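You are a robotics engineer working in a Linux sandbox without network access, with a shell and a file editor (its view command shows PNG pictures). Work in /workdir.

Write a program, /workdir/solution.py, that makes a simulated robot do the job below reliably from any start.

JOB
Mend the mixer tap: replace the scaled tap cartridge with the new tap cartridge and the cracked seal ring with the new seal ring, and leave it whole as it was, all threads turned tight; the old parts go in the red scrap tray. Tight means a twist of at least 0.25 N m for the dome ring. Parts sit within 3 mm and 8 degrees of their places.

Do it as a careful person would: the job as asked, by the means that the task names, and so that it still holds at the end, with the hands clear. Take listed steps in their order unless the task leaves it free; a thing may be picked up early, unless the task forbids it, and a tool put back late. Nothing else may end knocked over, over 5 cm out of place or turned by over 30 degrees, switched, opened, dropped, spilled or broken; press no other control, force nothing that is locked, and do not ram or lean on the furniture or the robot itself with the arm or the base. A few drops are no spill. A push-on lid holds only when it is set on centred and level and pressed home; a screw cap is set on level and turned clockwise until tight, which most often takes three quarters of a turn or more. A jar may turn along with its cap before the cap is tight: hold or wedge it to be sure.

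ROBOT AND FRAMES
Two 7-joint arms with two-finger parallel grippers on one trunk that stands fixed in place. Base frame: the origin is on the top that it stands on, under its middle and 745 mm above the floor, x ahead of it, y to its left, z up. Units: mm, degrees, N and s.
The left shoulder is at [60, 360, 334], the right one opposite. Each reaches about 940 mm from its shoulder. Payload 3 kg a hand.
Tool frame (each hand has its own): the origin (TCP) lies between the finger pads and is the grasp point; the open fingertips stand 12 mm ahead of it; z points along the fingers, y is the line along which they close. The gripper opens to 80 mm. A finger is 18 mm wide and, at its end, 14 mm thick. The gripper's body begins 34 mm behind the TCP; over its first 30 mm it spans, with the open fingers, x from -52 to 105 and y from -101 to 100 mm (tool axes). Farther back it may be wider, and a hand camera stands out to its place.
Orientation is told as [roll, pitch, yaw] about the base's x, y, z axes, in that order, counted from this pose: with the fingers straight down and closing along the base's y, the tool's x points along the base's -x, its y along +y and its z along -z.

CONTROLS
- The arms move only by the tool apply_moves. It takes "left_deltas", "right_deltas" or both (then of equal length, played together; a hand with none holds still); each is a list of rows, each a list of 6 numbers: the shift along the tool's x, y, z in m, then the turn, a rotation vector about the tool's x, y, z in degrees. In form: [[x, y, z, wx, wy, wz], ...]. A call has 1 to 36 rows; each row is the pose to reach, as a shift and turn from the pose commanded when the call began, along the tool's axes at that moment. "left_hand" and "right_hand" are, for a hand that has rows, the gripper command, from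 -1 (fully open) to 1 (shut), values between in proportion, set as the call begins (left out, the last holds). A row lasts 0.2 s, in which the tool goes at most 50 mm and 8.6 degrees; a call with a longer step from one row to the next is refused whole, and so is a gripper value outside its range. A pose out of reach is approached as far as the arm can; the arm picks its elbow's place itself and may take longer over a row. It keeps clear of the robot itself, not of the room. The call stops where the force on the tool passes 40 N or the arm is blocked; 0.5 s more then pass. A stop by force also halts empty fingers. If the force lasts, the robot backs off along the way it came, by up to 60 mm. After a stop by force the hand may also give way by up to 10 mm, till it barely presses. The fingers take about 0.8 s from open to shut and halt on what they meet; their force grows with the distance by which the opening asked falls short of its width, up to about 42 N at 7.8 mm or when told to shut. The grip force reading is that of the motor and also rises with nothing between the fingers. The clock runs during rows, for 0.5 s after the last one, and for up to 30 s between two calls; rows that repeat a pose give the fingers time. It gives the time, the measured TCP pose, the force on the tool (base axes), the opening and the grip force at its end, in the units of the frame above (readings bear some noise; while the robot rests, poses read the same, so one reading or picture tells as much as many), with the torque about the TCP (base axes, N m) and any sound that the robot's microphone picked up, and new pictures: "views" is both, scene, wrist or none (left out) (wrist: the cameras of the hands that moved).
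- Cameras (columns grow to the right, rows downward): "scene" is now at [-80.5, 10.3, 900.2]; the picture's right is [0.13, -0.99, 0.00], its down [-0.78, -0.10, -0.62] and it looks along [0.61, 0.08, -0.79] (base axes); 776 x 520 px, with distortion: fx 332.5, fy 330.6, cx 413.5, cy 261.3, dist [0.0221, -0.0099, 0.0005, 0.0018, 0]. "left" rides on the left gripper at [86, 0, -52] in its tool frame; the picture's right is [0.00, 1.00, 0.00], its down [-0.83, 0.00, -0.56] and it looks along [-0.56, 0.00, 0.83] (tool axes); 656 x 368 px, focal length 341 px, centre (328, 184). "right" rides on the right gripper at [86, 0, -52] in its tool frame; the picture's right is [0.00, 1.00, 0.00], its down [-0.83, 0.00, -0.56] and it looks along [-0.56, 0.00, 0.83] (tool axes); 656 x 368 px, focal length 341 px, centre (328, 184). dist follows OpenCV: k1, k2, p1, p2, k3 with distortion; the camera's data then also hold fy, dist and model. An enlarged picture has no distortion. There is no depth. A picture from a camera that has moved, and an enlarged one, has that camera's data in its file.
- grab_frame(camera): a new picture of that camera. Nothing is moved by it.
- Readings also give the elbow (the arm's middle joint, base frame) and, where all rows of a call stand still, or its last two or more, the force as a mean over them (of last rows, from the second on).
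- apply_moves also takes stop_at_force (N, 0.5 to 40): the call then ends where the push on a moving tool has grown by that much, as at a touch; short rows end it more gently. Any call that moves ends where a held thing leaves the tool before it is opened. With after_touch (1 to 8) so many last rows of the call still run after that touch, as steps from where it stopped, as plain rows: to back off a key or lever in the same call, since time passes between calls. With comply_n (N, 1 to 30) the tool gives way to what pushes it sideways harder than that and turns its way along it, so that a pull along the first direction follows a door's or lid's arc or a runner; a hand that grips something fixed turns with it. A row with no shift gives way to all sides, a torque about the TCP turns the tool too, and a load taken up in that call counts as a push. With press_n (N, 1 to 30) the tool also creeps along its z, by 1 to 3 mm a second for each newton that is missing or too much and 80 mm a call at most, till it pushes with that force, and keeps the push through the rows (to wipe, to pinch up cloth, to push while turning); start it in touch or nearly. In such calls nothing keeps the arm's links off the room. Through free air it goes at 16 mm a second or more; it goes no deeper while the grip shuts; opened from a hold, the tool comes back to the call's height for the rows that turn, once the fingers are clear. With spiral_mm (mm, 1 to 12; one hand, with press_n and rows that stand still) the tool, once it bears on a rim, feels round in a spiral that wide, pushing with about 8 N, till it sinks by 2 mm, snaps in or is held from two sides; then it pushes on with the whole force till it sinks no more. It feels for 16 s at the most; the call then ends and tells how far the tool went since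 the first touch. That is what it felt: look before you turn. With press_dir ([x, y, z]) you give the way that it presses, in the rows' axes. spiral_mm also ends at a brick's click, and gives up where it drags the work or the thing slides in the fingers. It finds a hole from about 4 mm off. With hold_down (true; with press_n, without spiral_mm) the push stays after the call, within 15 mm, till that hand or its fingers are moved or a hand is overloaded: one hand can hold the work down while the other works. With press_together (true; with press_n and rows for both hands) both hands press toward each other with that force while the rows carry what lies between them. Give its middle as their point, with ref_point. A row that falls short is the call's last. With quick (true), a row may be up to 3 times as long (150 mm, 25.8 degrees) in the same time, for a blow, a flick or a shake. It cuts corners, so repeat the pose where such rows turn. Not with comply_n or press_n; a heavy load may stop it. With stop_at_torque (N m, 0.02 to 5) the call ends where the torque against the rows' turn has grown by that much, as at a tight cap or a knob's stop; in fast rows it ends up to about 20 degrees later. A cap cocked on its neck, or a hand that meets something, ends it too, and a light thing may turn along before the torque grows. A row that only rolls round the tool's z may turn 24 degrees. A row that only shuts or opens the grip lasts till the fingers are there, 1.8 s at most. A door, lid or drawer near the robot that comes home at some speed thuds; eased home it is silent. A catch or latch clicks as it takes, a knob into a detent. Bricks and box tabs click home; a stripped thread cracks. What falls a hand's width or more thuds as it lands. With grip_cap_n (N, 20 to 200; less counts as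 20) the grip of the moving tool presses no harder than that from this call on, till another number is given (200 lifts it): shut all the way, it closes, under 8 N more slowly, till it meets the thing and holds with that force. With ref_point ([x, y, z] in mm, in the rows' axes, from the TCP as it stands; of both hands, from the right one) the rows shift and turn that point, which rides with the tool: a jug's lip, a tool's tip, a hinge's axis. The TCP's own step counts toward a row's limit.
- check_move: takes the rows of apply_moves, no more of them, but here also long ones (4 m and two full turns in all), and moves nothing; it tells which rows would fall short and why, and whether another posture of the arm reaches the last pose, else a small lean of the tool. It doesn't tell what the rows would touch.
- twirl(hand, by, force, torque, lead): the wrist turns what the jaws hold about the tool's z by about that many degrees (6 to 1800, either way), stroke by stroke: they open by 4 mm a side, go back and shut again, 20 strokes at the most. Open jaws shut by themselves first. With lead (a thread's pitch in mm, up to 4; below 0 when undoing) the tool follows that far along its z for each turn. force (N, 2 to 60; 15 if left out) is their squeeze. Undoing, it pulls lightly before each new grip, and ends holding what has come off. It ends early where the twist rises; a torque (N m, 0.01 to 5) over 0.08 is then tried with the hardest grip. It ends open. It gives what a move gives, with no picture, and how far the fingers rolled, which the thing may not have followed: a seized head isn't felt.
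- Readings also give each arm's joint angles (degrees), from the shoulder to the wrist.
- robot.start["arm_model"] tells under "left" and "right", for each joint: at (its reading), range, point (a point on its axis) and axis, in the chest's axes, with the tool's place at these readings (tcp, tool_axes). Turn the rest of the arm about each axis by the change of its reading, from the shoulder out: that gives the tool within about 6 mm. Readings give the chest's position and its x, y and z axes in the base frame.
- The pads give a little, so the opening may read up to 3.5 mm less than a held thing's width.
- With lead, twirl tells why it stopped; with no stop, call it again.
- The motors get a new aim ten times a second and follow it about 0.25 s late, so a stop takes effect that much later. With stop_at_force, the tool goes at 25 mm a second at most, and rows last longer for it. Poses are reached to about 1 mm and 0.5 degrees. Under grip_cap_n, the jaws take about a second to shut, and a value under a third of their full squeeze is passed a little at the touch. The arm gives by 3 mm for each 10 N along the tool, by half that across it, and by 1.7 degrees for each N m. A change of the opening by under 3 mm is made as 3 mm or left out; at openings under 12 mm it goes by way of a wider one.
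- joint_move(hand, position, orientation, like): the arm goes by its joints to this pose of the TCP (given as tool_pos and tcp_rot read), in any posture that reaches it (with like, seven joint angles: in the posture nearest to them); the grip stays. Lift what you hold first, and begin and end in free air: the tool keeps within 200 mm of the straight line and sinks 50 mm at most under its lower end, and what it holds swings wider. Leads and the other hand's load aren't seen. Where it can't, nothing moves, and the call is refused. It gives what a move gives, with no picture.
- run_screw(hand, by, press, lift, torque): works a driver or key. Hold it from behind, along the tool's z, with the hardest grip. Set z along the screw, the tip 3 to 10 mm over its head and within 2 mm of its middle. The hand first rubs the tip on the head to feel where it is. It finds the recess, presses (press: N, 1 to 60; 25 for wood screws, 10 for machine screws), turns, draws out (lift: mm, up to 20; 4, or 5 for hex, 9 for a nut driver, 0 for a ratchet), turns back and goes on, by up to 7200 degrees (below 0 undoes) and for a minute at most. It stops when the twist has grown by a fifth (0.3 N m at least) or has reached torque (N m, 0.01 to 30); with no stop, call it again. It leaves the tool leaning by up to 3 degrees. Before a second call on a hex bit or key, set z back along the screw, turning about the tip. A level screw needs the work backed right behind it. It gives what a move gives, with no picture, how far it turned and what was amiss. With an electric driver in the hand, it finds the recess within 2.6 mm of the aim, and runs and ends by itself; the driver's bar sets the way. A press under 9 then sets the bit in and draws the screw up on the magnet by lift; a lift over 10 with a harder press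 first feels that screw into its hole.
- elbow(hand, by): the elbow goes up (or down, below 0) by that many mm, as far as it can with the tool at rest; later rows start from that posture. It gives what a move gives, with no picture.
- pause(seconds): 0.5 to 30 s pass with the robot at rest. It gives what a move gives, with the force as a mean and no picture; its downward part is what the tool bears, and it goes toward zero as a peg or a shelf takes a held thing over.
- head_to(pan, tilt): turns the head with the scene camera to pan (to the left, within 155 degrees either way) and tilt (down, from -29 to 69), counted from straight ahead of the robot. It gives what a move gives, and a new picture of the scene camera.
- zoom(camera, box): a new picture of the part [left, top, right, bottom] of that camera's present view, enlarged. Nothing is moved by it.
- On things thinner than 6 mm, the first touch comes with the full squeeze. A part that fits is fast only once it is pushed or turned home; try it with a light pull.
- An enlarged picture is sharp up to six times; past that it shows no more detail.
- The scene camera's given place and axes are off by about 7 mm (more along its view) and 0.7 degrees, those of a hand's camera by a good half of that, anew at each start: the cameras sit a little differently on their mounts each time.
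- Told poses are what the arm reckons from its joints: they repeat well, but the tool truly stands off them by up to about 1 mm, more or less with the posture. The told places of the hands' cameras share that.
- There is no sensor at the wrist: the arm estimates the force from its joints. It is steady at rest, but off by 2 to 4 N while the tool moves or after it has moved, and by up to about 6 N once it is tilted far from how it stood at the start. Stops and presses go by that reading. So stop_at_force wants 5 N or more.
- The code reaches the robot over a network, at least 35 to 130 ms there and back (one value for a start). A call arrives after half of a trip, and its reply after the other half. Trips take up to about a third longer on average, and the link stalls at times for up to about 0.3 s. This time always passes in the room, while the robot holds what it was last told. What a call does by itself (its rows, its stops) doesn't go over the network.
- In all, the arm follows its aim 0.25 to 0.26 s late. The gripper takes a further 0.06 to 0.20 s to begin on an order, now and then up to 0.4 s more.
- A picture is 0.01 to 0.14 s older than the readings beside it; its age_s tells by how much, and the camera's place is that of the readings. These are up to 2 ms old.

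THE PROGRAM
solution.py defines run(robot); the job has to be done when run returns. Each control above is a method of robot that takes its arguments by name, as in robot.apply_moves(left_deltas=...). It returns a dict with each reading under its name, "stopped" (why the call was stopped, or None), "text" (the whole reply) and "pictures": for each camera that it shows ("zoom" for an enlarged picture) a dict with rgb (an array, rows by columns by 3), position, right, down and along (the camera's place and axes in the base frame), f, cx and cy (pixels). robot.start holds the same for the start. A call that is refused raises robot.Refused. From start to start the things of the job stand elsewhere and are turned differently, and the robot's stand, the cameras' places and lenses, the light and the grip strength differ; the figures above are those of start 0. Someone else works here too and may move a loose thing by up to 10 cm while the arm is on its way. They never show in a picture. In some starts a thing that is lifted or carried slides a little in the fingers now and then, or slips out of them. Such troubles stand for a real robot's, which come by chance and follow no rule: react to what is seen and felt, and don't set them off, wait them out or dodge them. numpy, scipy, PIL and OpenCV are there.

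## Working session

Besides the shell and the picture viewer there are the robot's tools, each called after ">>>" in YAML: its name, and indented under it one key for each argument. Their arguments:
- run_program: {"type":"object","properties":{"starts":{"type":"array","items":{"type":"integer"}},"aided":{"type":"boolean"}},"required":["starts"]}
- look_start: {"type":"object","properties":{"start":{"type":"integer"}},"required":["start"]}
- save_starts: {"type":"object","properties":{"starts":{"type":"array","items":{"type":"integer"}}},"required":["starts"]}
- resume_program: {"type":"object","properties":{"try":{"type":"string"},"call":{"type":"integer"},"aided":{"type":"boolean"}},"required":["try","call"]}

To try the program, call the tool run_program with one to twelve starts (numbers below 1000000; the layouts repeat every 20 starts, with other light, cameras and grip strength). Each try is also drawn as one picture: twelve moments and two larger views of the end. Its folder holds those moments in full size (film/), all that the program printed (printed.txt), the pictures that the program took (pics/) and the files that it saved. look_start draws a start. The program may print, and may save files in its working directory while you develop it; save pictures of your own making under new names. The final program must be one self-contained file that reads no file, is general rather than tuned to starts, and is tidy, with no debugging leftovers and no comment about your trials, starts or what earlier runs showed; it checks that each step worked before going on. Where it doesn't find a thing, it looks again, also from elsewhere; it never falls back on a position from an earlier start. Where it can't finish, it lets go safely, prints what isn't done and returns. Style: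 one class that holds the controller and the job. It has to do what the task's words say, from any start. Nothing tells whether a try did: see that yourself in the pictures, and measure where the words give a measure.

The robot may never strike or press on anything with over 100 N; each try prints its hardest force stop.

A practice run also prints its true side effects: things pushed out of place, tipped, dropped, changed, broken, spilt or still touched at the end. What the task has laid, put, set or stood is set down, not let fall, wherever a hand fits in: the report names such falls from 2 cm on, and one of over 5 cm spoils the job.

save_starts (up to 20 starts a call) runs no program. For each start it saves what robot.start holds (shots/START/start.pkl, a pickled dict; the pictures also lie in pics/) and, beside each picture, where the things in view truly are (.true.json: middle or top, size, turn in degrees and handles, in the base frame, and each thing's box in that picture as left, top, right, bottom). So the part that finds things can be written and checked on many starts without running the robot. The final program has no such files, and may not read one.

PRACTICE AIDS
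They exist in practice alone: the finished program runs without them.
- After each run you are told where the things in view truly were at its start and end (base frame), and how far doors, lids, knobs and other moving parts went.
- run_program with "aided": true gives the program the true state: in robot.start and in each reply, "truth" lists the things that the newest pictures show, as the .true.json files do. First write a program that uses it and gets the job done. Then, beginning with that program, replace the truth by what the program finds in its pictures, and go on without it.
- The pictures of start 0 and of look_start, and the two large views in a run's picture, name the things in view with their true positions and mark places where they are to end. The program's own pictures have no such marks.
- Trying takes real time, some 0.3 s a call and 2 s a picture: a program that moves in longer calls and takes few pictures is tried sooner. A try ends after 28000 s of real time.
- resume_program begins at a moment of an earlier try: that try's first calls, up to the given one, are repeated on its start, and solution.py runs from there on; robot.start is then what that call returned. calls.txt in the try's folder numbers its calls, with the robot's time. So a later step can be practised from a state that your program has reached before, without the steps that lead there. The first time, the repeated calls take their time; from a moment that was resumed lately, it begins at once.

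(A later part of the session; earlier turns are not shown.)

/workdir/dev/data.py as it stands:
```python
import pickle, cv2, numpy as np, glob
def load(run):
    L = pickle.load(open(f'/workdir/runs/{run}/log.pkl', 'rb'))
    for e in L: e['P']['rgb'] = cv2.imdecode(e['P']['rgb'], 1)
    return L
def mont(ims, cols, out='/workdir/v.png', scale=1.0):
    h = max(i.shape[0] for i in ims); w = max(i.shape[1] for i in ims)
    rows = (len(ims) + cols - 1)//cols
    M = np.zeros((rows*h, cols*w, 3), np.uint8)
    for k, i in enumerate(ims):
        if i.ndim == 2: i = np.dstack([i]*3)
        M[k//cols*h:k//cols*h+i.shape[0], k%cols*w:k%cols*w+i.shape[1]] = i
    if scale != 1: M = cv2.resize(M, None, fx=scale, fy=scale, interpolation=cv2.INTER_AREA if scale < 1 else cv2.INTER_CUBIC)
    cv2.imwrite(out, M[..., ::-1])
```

View /workdir/v.png

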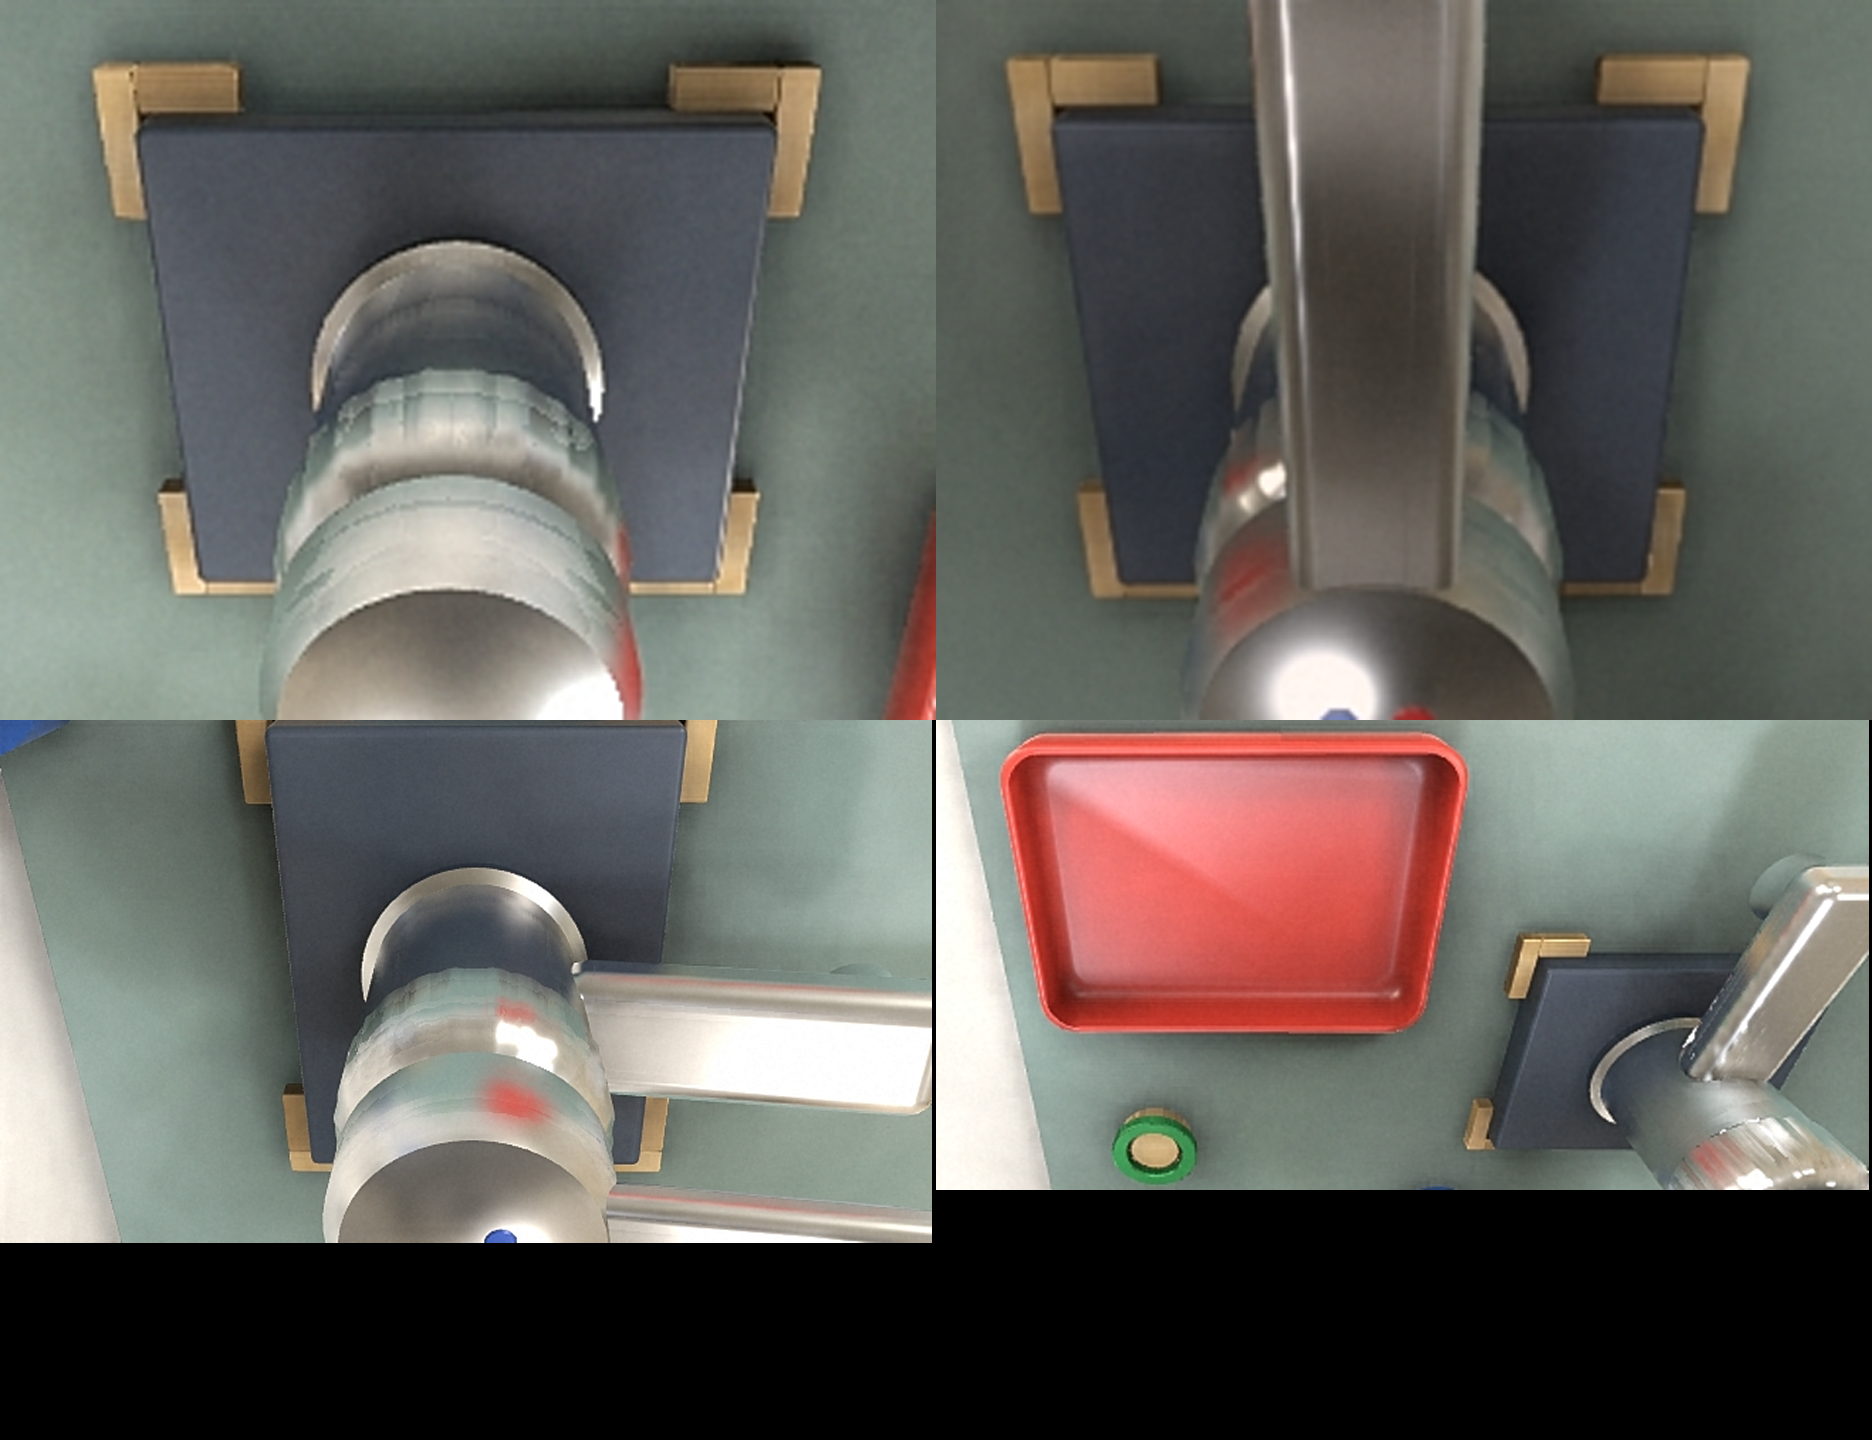

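```bash
mkdir -p /workdir/src && cd /workdir/src && cat > a_geometry.py <<'EOF'
from types import SimpleNamespace

import cv2
import numpy as np
from scipy.ndimage import map_coordinates
from scipy.spatial import ConvexHull
from scipy.spatial.transform import Rotation

UP = np.array([0.0, 0.0, 1.0])


# ---------------------------------------------------------------- frames

def turn(axis, degrees):
    return Rotation.from_euler(axis, degrees, degrees=True).as_matrix()


def frame(position=(0, 0, 0), yaw=0.0, lean=np.eye(3)):
    """A 4 x 4 pose: leant first, then turned about the vertical."""
    pose = np.eye(4)
    pose[:3, :3], pose[:3, 3] = turn("z", yaw) @ lean, position
    return pose


def moved(pose, points):
    return np.asarray(points, float) @ pose[:3, :3].T + pose[:3, 3]


def nudged(pose, step):
    """The pose shifted by step[:3] and turned about its origin by the rotation vector step[3:]."""
    out = pose.copy()
    out[:3, :3] = Rotation.from_rotvec(step[3:], degrees=True).as_matrix() @ pose[:3, :3]
    out[:3, 3] += step[:3]
    return out


def bearing(vector):
    return float(np.degrees(np.arctan2(vector[1], vector[0])))


def wrapped(degrees):
    return (degrees + 180.0) % 360.0 - 180.0


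def at_height(point, z):
    return np.array([point[0], point[1], z], float)


def apart(a, b):
    """The level distance between two points."""
    return float(np.hypot(a[0] - b[0], a[1] - b[1]))


# ---------------------------------------------------------------- shapes

def solid(corners, tone=None, spacing=2.5):
    """A convex solid: its faces, and points along its edges with the two faces that meet there.

    Its tone is the mix of red, green and blue in which it outshines what lies around it.
    A solid without a tone is not looked for; it only hides things and stands in the way.
    """
    corners = np.asarray(corners, float)
    hull = ConvexHull(corners)
    normals, rows = hull.equations[:, :3], []
    for face, (ends, others) in enumerate(zip(hull.simplices, hull.neighbors)):
        for k, other in enumerate(others):
            if other > face and normals[face] @ normals[other] < 0.99999:
                start, span = corners[ends[k - 1]], corners[ends[k - 2]] - corners[ends[k - 1]]
                length = np.linalg.norm(span)
                count = max(1, round(length / spacing))
                rows += [[start + span * (i + 0.5) / count, span / length, normals[face], normals[other]]
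                         for i in range(count)]
    points, tangents, first, second = np.array(rows).transpose(1, 0, 2)
    return SimpleNamespace(planes=np.unique(hull.equations.round(6), axis=0), corners=corners, tone=tone,
                           points=points, tangents=tangents, first=first, second=second)


def box(xs, ys, zs, tone=None, spacing=2.5):
    return solid([(x, y, z) for x in xs for y in ys for z in zs], tone, spacing)


def lathe(profile, tone=None, centre=(0, 0), sides=40):
    """A round solid from (radius, height) pairs."""
    angles = np.arange(sides) * 2 * np.pi / sides
    return solid([(centre[0] + r * np.cos(a), centre[1] + r * np.sin(a), z)
                  for r, z in profile for a in angles], tone)
EOF
cat > b_vision.py <<'EOF'


# ---------------------------------------------------------------- seeing

def project(view, points):
    local = (points - view.pose[:3, 3]) @ view.pose[:3, :3]
    return view.centre + view.f * local[..., :2] / np.maximum(local[..., 2:], 1.0)


def make_view(picture, mount=None):
    """A picture with its camera's pose, put right by the camera's measured mounting error."""
    told = np.eye(4)
    told[:3] = np.column_stack([picture[key] for key in ("right", "down", "along", "position")])
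    rgb = picture["rgb"].astype(np.float32)
    return SimpleNamespace(rgb=cv2.GaussianBlur(rgb / rgb.mean(), (0, 0), 0.8), told=told,
                           pose=told if mount is None else told @ mount, f=picture["f"],
                           centre=np.array([picture["cx"], picture["cy"]]) - 0.5, screens=[], slopes={})


def hidden(points, eye, solids, pose):
    """Tells which of the points these solids hide from the eye."""
    back = np.linalg.inv(pose)
    points, eye = moved(back, points), moved(back, eye)
    result = np.zeros(len(points), bool)
    for shape in solids:
        near = points @ shape.planes[:, :3].T + shape.planes[:, 3] + 0.3
        far = shape.planes[:, :3] @ eye + shape.planes[:, 3] + 0.3
        share = near / np.where(near == far, 1e-9, near - far)
        enters = np.where(near > 0, np.where(far > 0, 2.0, share), 0.0).max(axis=1)
        leaves = np.where((near <= 0) & (far > 0), share, 1.0).min(axis=1)
        result |= enters < leaves
    return result


def outline(solids, pose, view):
    """The edges that the view should show: points in the thing's frame, outward normals, tones."""
    eye = moved(np.linalg.inv(pose), view.pose[:3, 3])
    found = []
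    for shape in solids:
        if shape.tone is None:
            continue
        rays = eye - shape.points
        first, second = (shape.first * rays).sum(1) > 0, (shape.second * rays).sum(1) > 0
        keep = first != second
        if not any(shape.tone):
            keep |= first & second & ((shape.first * shape.second).sum(1) < 0.6)
        outward = np.cross(shape.tangents, rays)
        outward *= np.where((outward * (shape.first + shape.second)).sum(1) < 0, -1, 1)[:, None]
        found.append(np.stack([shape.points, shape.tangents, outward / np.linalg.norm(outward, axis=1)[:, None],
                               np.broadcast_to(shape.tone, rays.shape)], 1)[keep])
    points, tangents, outward, tones = np.concatenate(found).transpose(1, 0, 2)
    world = moved(pose, points)
    pixels = project(view, world)
    along = project(view, moved(pose, points + 0.1 * tangents)) - pixels
    normals = along[:, ::-1] * [1, -1] / (np.linalg.norm(along, axis=1)[:, None] + 1e-9)
    normals *= np.sign(((project(view, moved(pose, points + 0.1 * outward)) - pixels) * normals).sum(1))[:, None]
    keep = ((pixels > 2) & (pixels < np.array(view.rgb.shape[1::-1]) - 3)).all(1)
    for screen, place in [(solids, pose)] + view.screens:
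        keep[keep] = ~hidden(world[keep], view.pose[:3, 3], screen, place)
    return points[keep], normals[keep], tones[keep]


def edge_offsets(view, pixels, normals, tones, reach):
    """How far along each normal the picture's edge lies, and how clear that edge is (0 to 1)."""
    steps = np.arange(-reach - 1, reach + 1.01, 0.5)
    spots = pixels[:, None] + steps[:, None] * normals[:, None]
    colours = np.stack([map_coordinates(view.rgb[..., c], [spots[..., 1], spots[..., 0]], order=1, mode="nearest")
                        for c in range(3)], -1)
    fall = colours[:, :-2] - colours[:, 2:]
    strength = np.where(tones.any(1)[:, None], (fall * tones[:, None]).sum(-1), 0.4 * np.linalg.norm(fall, axis=-1))
    before, here, after = strength[:, :-2], strength[:, 1:-1], strength[:, 2:]
    clear = np.where((here >= before) & (here > after) & (here > 0), here ** 2 / (here ** 2 + 0.025 ** 2), 0)
    best = (clear * np.sqrt(np.abs(here)) * np.exp(-(steps[2:-2] / reach) ** 2)).argmax(1)
    pick = np.arange(len(pixels)), best
    bend = np.minimum(before[pick] - 2 * here[pick] + after[pick], -1e-9)
    return steps[2:-2][best] + np.clip(0.25 * (before[pick] - after[pick]) / bend, -0.25, 0.25), clear[pick]


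def fit(solids, pose, views, slack, reaches=(8, 5, 3, 2, 2), mount_slack=None):
    """Draws a thing's pose onto its edges in the views; gives the pose and the share of edges found.

    slack tells how far each of the six pose values is likely to be off. With mount_slack,
    the mounting error that the views' camera has in all of them is fitted too.
    """
    slack = np.r_[slack, np.zeros(6) if mount_slack is None else mount_slack]
    free, values, start = np.flatnonzero(slack), np.zeros(12), [view.pose for view in views]

    def seen(values, outlines):
        placed = nudged(pose, values[:6])
        for view, camera in zip(views, start):
            view.pose = camera @ nudged(np.eye(4), values[6:])
        return [project(view, moved(placed, lines[0])) for view, lines in zip(views, outlines)]

    for reach in reaches:
        outlines = [outline(solids, nudged(pose, values[:6]), view) for view in views]
        normals = np.concatenate([lines[1] for lines in outlines])
        if len(normals) < 12:
            return pose, 0.0
        pixels = seen(values, outlines)
        offsets, clear = np.concatenate([edge_offsets(view, spots, *lines[1:], reach) for view, spots, lines
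                                         in zip(views, pixels, outlines) if len(spots)], axis=1)
        pull = np.column_stack([((np.concatenate(seen(values + 0.01 * np.eye(12)[k], outlines))
                                  - np.concatenate(pixels)) * normals).sum(1) / 0.01 for k in free])
        step, stiffness = np.zeros(len(free)), 4.0 / slack[free] ** 2
        for spread in np.geomspace(reach, 0.2 * reach, 6):
            weights = clear / (1 + ((offsets - pull @ step) / spread) ** 2) ** 2
            step = np.linalg.solve(pull.T * weights @ pull + np.diag(stiffness),
                                   pull.T * weights @ offsets - stiffness * values[free])
        values[free] += step
        seen(values, outlines)
    return nudged(pose, values[:6]), float(np.mean(clear * (np.abs(offsets - pull @ step) < 1.0)))
EOF
cd /workdir/dev && cat > lib.py <<'EOF'
import glob, sys
from data import *
def src(*names):
    return ''.join(open(f).read() for f in sorted(glob.glob('/workdir/src/*.py')) if f.split('/')[-1][0] in names[0])
def draw(view, things, rgb=None, k=2, crop=None):
    im = cv2.resize(np.clip(view.rgb*115, 0, 255).astype(np.uint8) if rgb is None else rgb, None, fx=k, fy=k, interpolation=cv2.INTER_CUBIC)
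    allp = []
    for solids, pose in things:
        pts, n, t = outline(solids, pose, view)
        if not len(pts): continue
        px = project(view, moved(pose, pts)); off, cl = edge_offsets(view, px, n, t, 2); allp.append(px)
        for p, o, c in zip(px, off, cl):
            q = ((p + .5)*k - .5); cv2.circle(im, (int(q[0]*16), int(q[1]*16)), 14, (0, 255, 0) if abs(o) < 1 and c > .5 else (255, 0, 255), -1, cv2.LINE_AA, 4)
    if crop and allp:
        c = (np.concatenate(allp).mean(0)*k).astype(int); im = cv2.copyMakeBorder(im, crop, crop, crop, crop, 0)[c[1]:c[1]+2*crop, c[0]:c[0]+2*crop]
    return np.ascontiguousarray(im)
EOF
cat > g1.py <<'EOF'
exec(open('lib.py').read()); exec(src('ab'))
from scipy.optimize import least_squares
WOOD=(.5,.1,-.6); DARK=(-.2,-.5,.2); GREENISH=(-.9,.6,.1); SHINE=(.3,.3,.3)
def model(g):
    s=[box((-260,260),(-125-g['ty'],125-g['ty']),(0,12),GREENISH,6), box((-g['px'],g['px']),(-g['py'],g['py']),(12,g['pz']),DARK)]
    for a in (-1,1):
        for b in (-1,1):
            X,Y=g['sx'],g['sy']
            s+= [box((a*X,a*(X-g['sw'])),(b*Y,b*(Y-g['sl2'])),(12,g['sz']),WOOD,2), box((a*X,a*(X-g['sl'])),(b*Y,b*(Y-g['sw'])),(12,g['sz']),WOOD,2)]
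    s+=[lathe([(g['fr'],g['pz']),(g['fr'],g['pz']+1),(24,g['pz']+5)],SHINE), lathe([(24.5,20),(24.5,110),(23,138)]), box((-13,13),(-98,0),(55,90)), box((-11,11),(-88,0),(125,147))]
    return s
g=dict(ty=15,px=55,py=45,pz=24,sx=64,sy=54,sw=8,sl=32,sl2=30,sz=20,fr=27)
if __name__=='__main__':
    L=load('024_start0'); T=L[-1]['truth']
    V=[make_view(e['P']) for e in L if e['tag'][:3] in('tap','hig')]
    pose=frame(np.array(T['mixer tap board']['centre'])*[1,1,0]+[-10.6,10.6,0],45)
    M=model(g)
    pose,sc=fit(M,pose,V,[5,5,0,0,0,2],(12,8,5,3,2,2),[4,4,4,.5,.5,.5])
    print(pose[:3,3],bearing(pose[:3,0]),sc,np.linalg.inv(V[0].told)@V[0].pose)
    mont([draw(v,[(M,pose)],k=3)[:600,500:1450] for v in V[1:5]],2)
EOF
time python g1.py
```

```text
[500.14696436  19.67462735   0.        ] 45.01868047319064 0.35894322755605446 [[ 9.99964787e-01  4.97679583e-03 -6.75688449e-03  3.13058403e-01]
 [-4.96072273e-03  9.99984831e-01  2.39345278e-03 -4.57663423e-01]
 [ 6.76869372e-03 -2.35984947e-03  9.99974308e-01 -4.30951271e+00]
 [ 0.00000000e+00  0.00000000e+00  0.00000000e+00  1.00000000e+00]]
real	0m1.384s
user	0m1.096s
sys	0m0.235s
```

View /workdir/v.png

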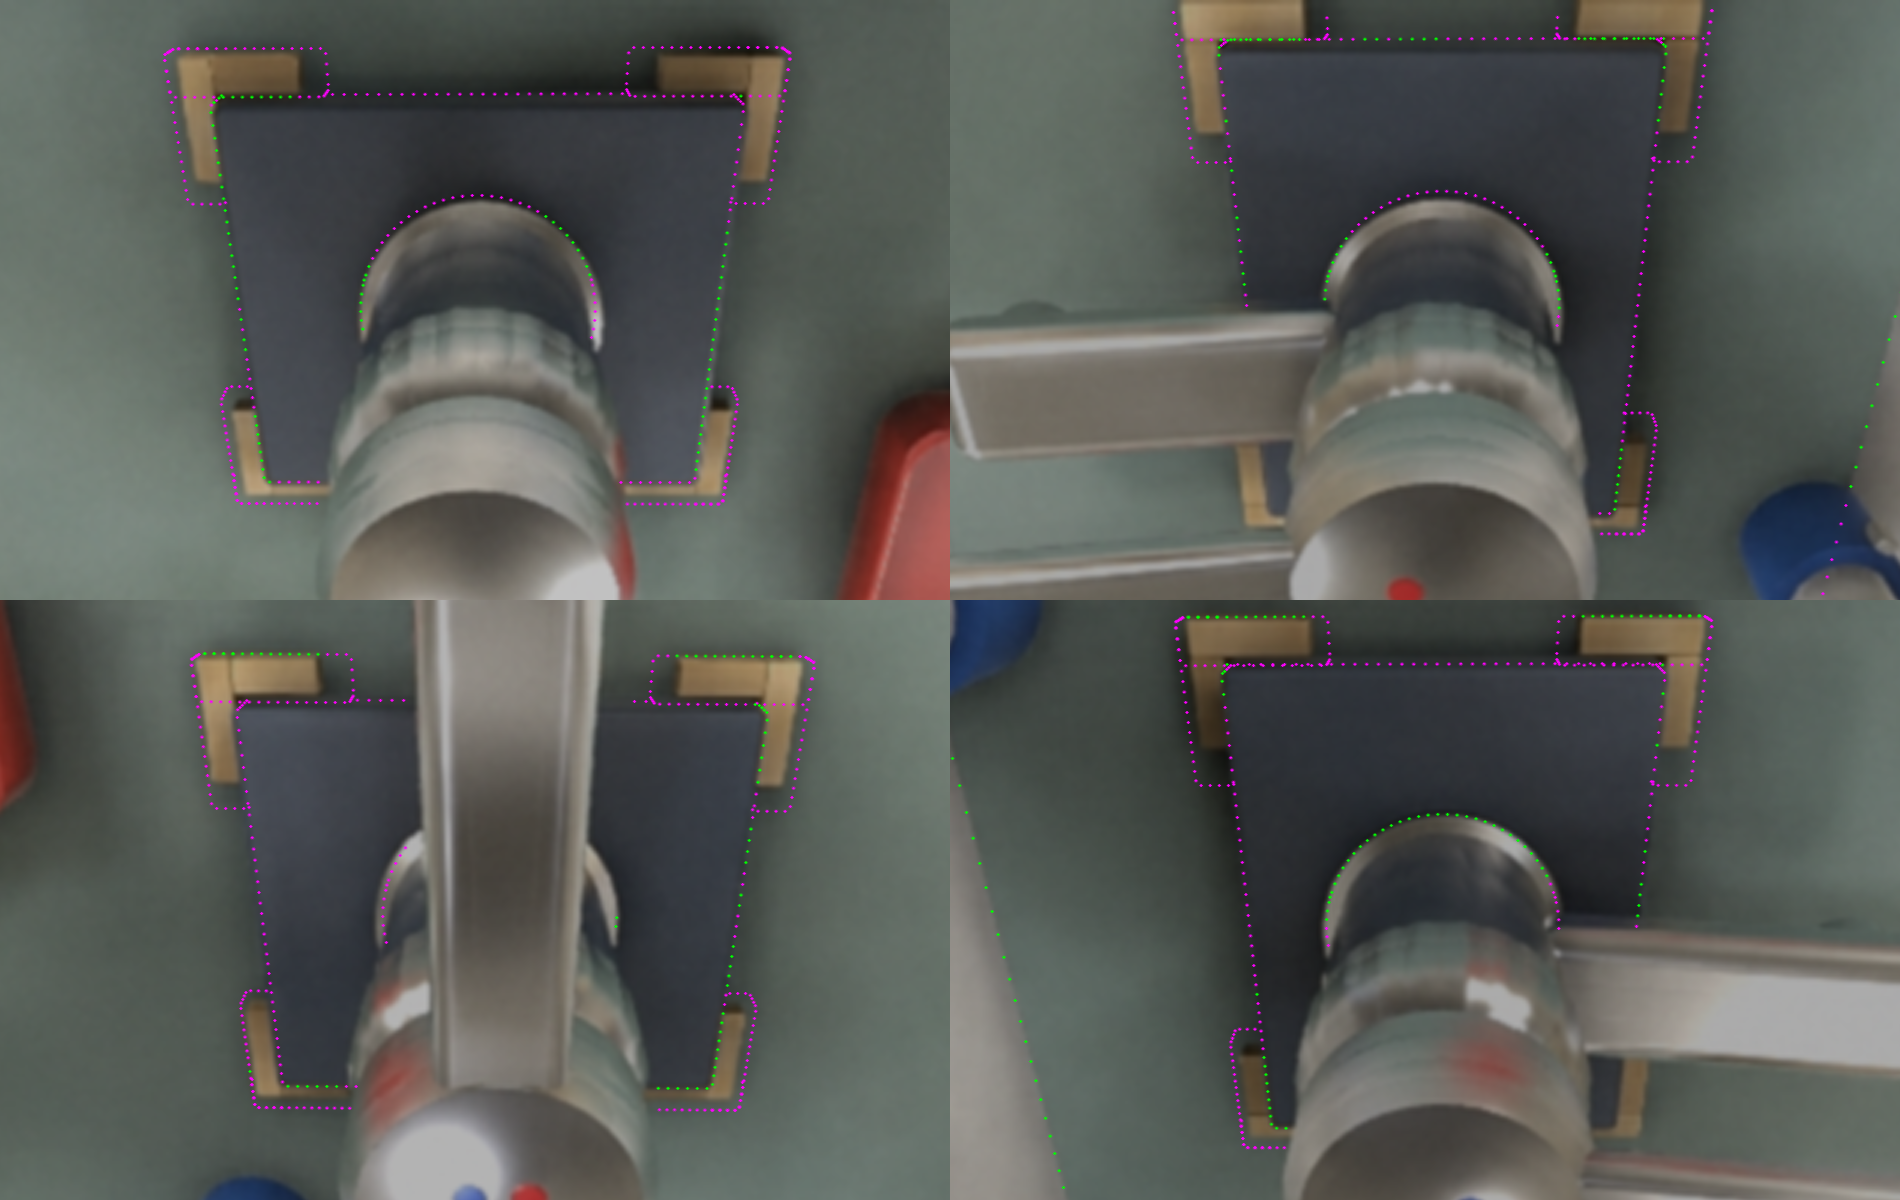

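```bash
cd /workdir/dev && cat > geo.py <<'EOF'
"""Offline joint fit of shape parameters, poses and camera errors."""
def joint(model, g, names, sets, slack, mount_slack, reaches=(4,3,2,2,2,2), verbose=True):
    # sets: list of dict(pose, views)
    nf = np.flatnonzero(np.r_[slack, mount_slack]); K = len(names); n = len(nf); sl = np.r_[slack, mount_slack][nf]
    for S in sets: S['v'] = np.zeros(12); S['start'] = [v.pose.copy() for v in S['views']]
    for reach in reaches:
        M = model(g); Ms = [model({**g, k: g[k]+.05}) for k in names]
        allp = np.concatenate([s.points for s in M]); D = []
        for Mk in Ms:
            d = []
            for s, s2 in zip(M, Mk):
                sup = lambda c, N: (N @ c.T).max(1)
                rhs = np.stack([sup(s2.corners, s.first)-sup(s.corners, s.first), sup(s2.corners, s.second)-sup(s.corners, s.second), 0*s.points[:, 0]], 1)
                d.append(np.linalg.solve(np.stack([s.first, s.second, s.tangents], 1), rhs[..., None])[..., 0]/.05)
            D.append(np.concatenate(d))
        from scipy.spatial import cKDTree
        tree = cKDTree(allp); J = []; r = []; c = []
        for i, S in enumerate(sets):
            for view, cam in zip(S['views'], S['start']):
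                def px(v, P):
                    view.pose = cam @ nudged(np.eye(4), v[6:]); return project(view, moved(nudged(S['pose'], v[:6]), P))
                px(S['v'], np.zeros((1, 3)))
                P, N, T = outline(M, nudged(S['pose'], S['v'][:6]), view)
                if not len(P): continue
                p0 = px(S['v'], P); off, cl = edge_offsets(view, p0, N, T, reach); idx = tree.query(P)[1]
                j = np.zeros((len(P), K + n*len(sets)))
                for k in range(K): j[:, k] = ((px(S['v'], P + .01*D[k][idx]) - p0)*N).sum(1)/.01
                for k, f in enumerate(nf): j[:, K+n*i+k] = ((px(S['v'] + .01*np.eye(12)[f], P) - p0)*N).sum(1)/.01
                J.append(j); r.append(off); c.append(cl)
        J = np.concatenate(J); r = np.concatenate(r); c = np.concatenate(c)
        st = np.r_[np.full(K, 1.), np.tile(4/sl**2, len(sets))]; cur = np.r_[np.zeros(K), np.concatenate([S['v'][nf] for S in sets])]; x = 0*cur
        for sp in np.geomspace(reach, .25*reach, 6):
            w = c/(1+((r-J@x)/sp)**2)**2; H = J.T*w@J + np.diag(st); x = np.linalg.solve(H, J.T*w@r - st*cur)
        for k, nm in enumerate(names): g[nm] += x[k]
        for i, S in enumerate(sets): S['v'][nf] += x[K+n*i:K+n*i+n]
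        if verbose: print(reach, {k: round(float(g[k]), 2) for k in names}, round(np.mean(c*(abs(r-J@x) < 1)), 3))
    print('sd', dict(zip(names, np.sqrt(np.diag(np.linalg.inv(H)))[:K].round(2).tolist())))
    for S in sets:
        S['pose'] = nudged(S['pose'], S['v'][:6])
        for view, cam in zip(S['views'], S['start']): view.pose = cam @ nudged(np.eye(4), S['v'][6:])
EOF
cat > g2.py <<'EOF'
exec(open('lib.py').read()); exec(src('ab')); exec(open('geo.py').read())
WOOD=(.5,.1,-.6); DARK=(-.2,-.5,.2); GREENISH=(-.9,.6,.1); SHINE=(.3,.3,.3)
def model(g):
    s=[box((-g['bx'],g['bx']),(-g['by0'],g['by1']),(11.9,12),GREENISH,6), box((-g['px'],g['px']),(-g['py'],g['py']),(12,g['pz']),DARK)]
    for a in (-1,1):
        for b in (-1,1):
            X,Y,z=g['sx'],g['sy'],(g['sz']-.5,g['sz'])
            s+= [box((a*X,a*(X-g['sw'])),(b*Y,b*(Y-g['sl2'])),z,WOOD,2), box((a*X,a*(X-g['sl'])),(b*Y,b*(Y-g['sw'])),z,WOOD,2)]
    s+=[lathe([(g['fr'],g['fz']),(g['fr'],g['fz']+.5)],SHINE), lathe([(24.5,20),(24.5,110),(23,138)]), box((-13,13),(-98,0),(55,90)), box((-11,11),(-88,0),(125,147))]
    return s
g=dict(bx=260,by0=140,by1=110,px=55,py=45,pz=24,sx=62.5,sy=52.5,sw=7,sl=26,sl2=24,sz=20,fr=27,fz=25)
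sets=[]
for s in (0,1,3,5,8,10,13,14,19):
    L=load(f'024_start{s}'); T=L[-1]['truth']
    V=[make_view(e['P']) for e in L if e['tag'][:3] in('tap','hig','tra')]
    pose=frame(np.array(T['mixer tap board']['centre'])*[1,1,0]+[-10.6,10.6,0],45)
    pose,sc=fit(model(g),pose,V,[5,5,0,0,0,2],(12,8,5,3),[4,4,4,.5,.5,.5])
    sets.append(dict(pose=pose,views=V,s=s,T=T))
joint(model,g,list(g),sets,[5,5,0,0,0,2],[4,4,4,.5,.5,.5])
for S in sets:
    E=np.linalg.inv(S['views'][0].told)@S['views'][0].pose
    print(S['s'],(S['pose'][:2,3]-S['T']['mixer tap board']['centre'][:2]-[-10.6,10.6]).round(2),round(bearing(S['pose'][:3,0]),2),E[:3,3].round(2),Rotation.from_matrix(E[:3,:3]).as_rotvec(degrees=True).round(2))
M=model(g); S=sets[0]
mont([draw(v,[(M,S['pose'])],k=3)[:600,500:1450] for v in S['views'][1:5]],2)
EOF
time python g2.py
```

```text
4 {'bx': 259.57, 'by0': 139.57, 'by1': 109.85, 'px': 54.89, 'py': 44.86, 'pz': 26.67, 'sx': 62.67, 'sy': 52.71, 'sw': 6.93, 'sl': 25.13, 'sl2': 25.16, 'sz': 18.49, 'fr': 26.97, 'fz': 31.61} 0.664
3 {'bx': 259.7, 'by0': 139.67, 'by1': 109.94, 'px': 54.88, 'py': 44.85, 'pz': 26.79, 'sx': 62.7, 'sy': 52.75, 'sw': 7.09, 'sl': 25.14, 'sl2': 25.21, 'sz': 18.52, 'fr': 27.14, 'fz': 31.88} 0.678
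2 {'bx': 259.79, 'by0': 139.73, 'by1': 110.0, 'px': 54.89, 'py': 44.85, 'pz': 26.9, 'sx': 62.71, 'sy': 52.74, 'sw': 7.12, 'sl': 25.17, 'sl2': 25.21, 'sz': 18.6, 'fr': 27.15, 'fz': 32.01} 0.679
2 {'bx': 259.79, 'by0': 139.73, 'by1': 110.0, 'px': 54.89, 'py': 44.85, 'pz': 26.91, 'sx': 62.71, 'sy': 52.74, 'sw': 7.13, 'sl': 25.17, 'sl2': 25.21, 'sz': 18.6, 'fr': 27.15, 'fz': 32.01} 0.679
2 {'bx': 259.8, 'by0': 139.74, 'by1': 110.0, 'px': 54.89, 'py': 44.85, 'pz': 26.91, 'sx': 62.71, 'sy': 52.74, 'sw': 7.13, 'sl': 25.17, 'sl2': 25.21, 'sz': 18.61, 'fr': 27.15, 'fz': 32.01} 0.679
2 {'bx': 259.8, 'by0': 139.73, 'by1': 110.0, 'px': 54.89, 'py': 44.85, 'pz': 26.91, 'sx': 62.71, 'sy': 52.74, 'sw': 7.13, 'sl': 25.17, 'sl2': 25.21, 'sz': 18.61, 'fr': 27.15, 'fz': 32.01} 0.68
sd {'bx': 0.07, 'by0': 0.06, 'by1': 0.05, 'px': 0.03, 'py': 0.03, 'pz': 0.12, 'sx': 0.02, 'sy': 0.02, 'sw': 0.03, 'sl': 0.05, 'sl2': 0.05, 'sz': 0.09, 'fr': 0.02, 'fz': 0.11}
0 [-1.49 -1.61] 45.01 [ 0.82  1.42 -3.32] [ 0.1  -0.49 -0.34]
1 [-0.61 -0.31] 45.0 [-4.08  3.31  0.43] [-0.21 -0.13 -0.01]
3 [-1.   -0.84] 45.09 [-0.78 -0.01  0.55] [ 0.04 -0.17 -0.05]
5 [ 0.05 -0.28] 44.96 [ 4.36 -4.47  2.25] [0.38 0.01 0.31]
8 [-0.05  0.09] 45.02 [0.97 0.63 1.36] [ 0.   -0.05  0.05]
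10 [-0.44  0.37] 44.98 [-1.08  2.14 -1.71] [ 0.14 -0.27  0.2 ]
13 [-0.88 -0.4 ] 45.0 [  4.31   3.76 -10.04] [ 0.27 -0.42 -0.05]
14 [ 0.2  -0.19] 44.88 [-1.48 -0.1  -4.18] [-0.03  0.16  0.07]
19 [ 1.24 -1.09] 44.87 [ 2.38 -1.42 -0.17] [-0.3   0.03  0.31]
real	0m8.514s
user	0m10.312s
sys	0m0.318s
```

View /workdir/v.png

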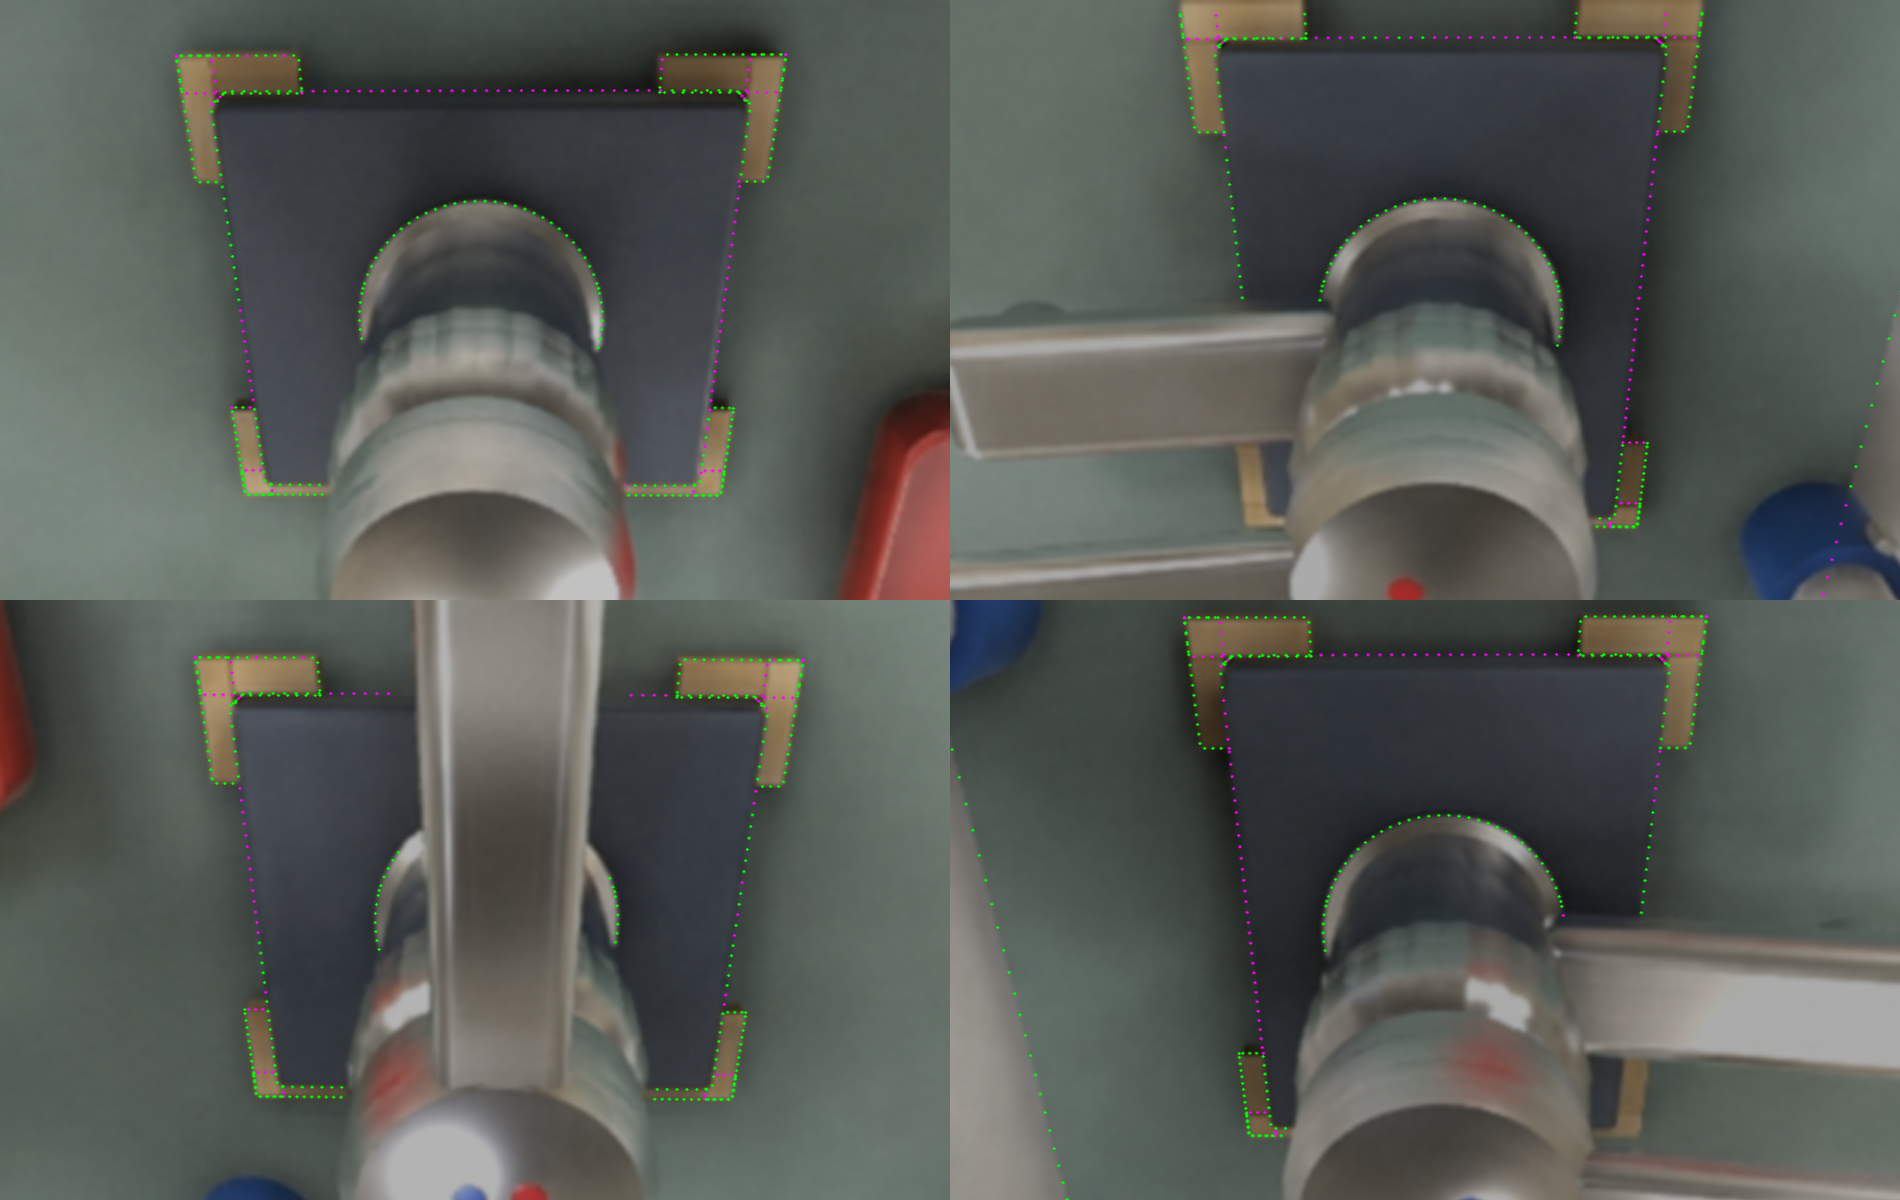

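```bash
cd /workdir/dev && cat > g3.py <<'EOF'
exec(open('lib.py').read()); exec(src('ab')); exec(open('geo.py').read())
import pickle
WOOD=(.5,.1,-.6); DARK=(-.1,-.7,.6); GREENISH=(-.9,.6,.1); SHINE=(.3,.3,.3); ANY=(0,0,0); BLUE=(-.5,-.2,.6); RED=(.6,-.4,-.2); GREEN=(-.6,.7,-.3)
BASE=[box((-259.8,259.8),(-139.8,110),(11.9,12),GREENISH,6), box((-54.9,54.9),(-44.9,44.9),(12,26.9),DARK)]
for a in (-1,1):
    for b in (-1,1):
        BASE+= [box((a*62.7,a*55.6),(b*52.7,b*27.5),(18.1,18.6),WOOD,2), box((a*56.5,a*37.5),(b*52.7,b*45.6),(18.1,18.6),WOOD,2)]
BASE+=[lathe([(27.15,32),(27.15,32.5)],SHINE), lathe([(24.5,20),(24.5,110),(23,138)]), box((-13,13),(-98,0),(55,90)), box((-11,11),(-88,0),(125,147))]
if __name__=='__main__':
    out={}
    for s in (0,1,3,5,7,8,10,11,12,13,14,19):
        L=load(f'024_start{s}'); T=L[-1]['truth']; mounts={}
        for h in ('left','right'):
            V=[make_view(e['P']) for e in L if e['tag'][:3] in('tap','hig') and e['cam']==h]
            if not V: continue
            pose=frame(np.array(T['mixer tap board']['centre'])*[1,1,0]+[-10.6,10.6,0],45)
            pose,sc=fit(BASE,pose,V,[5,5,0,0,0,2],(20,12,8,5,3,2,2),[4,4,5,.5,.5,.5])
            mounts[h]=np.linalg.inv(V[0].told)@V[0].pose
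            print(s,h,round(sc,2),pose[:2,3].round(2))
        out[s]=dict(tap=pose,T=T,views={(e['cam'],e['tag']):(e['P'],mounts[e['cam']]) for e in L[1:] if e['tag']!='zoom225'},mounts=mounts)
    pickle.dump(out,open('cal.pkl','wb'))
EOF
python g3.py; cat > g4.py <<'EOF'
__name__='x'; exec(open('g3.py').read())
C=pickle.load(open('cal.pkl','rb'))
def lever(g):
    return [lathe([(g['r0'],0),(g['r0'],g['z1']),(g['r2'],g['z2'])],ANY),
            solid([(a*g['w'],y,z+t) for a in(-1,1) for y,z in((-19,g['h0']),(-g['l'],g['h1'])) for t in(0,-g['t'])],ANY),
            lathe([(g['dr'],g['z2']),(g['dr'],g['z2']+.6)],RED,(-g['dx'],-g['dy']),16),lathe([(g['dr'],g['z2']),(g['dr'],g['z2']+.6)],BLUE,(g['dx'],-g['dy']),16)]
g=dict(r0=22.5,z1=14,r2=19.5,z2=24,w=9.5,h0=22,h1=32,l=87,t=7,dr=2.2,dx=4,dy=4)
S=C[0]; ims=[]
for k in ('tap-45','tap45','tap135','tap225','tray','cart135'):
    v=make_view(*S['views']['right',k]); ims.append(draw(v,[(lever(g),S['tap']@frame((0,0,115)))],k=2.5,crop=310))
mont(ims,3)
EOF
python g4.py
```

```text
0 right 0.65 [500.88  20.01]
1 right 0.74 [501.81  21.31]
3 right 0.63 [501.38  20.78]
5 right 0.67 [502.44  21.33]
7 left 0.74 [431.45  21.14]
7 right 0.68 [431.35  20.52]
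8 right 0.7 [431.32  21.71]
10 right 0.66 [430.95  21.98]
11 left 0.74 [431.09  20.89]
11 right 0.66 [431.99  21.44]
12 left 0.71 [502.3  20.8]
12 right 0.66 [500.52  22.37]
13 right 0.65 [395.51 -14.79]
14 right 0.66 [431.6   91.41]
19 right 0.63 [432.64  20.52]
```

View /workdir/v.png

```text
read_image /workdir/v.png failed: ret.returncode=1, ret.stderr=b'convert: the picture is 4920x1840 pixels; each side may be at most 4096\n'
```

```bash
cd /workdir/dev && sed -i "s/    if crop and allp:/    if crop and not allp: return im[:2*crop, :2*crop].copy()\n    if crop and allp:/" lib.py && sed -i "s/'tray','cart135'/'high45','cart135'/" g4.py && python g4.py
```

```text
(no output)
```

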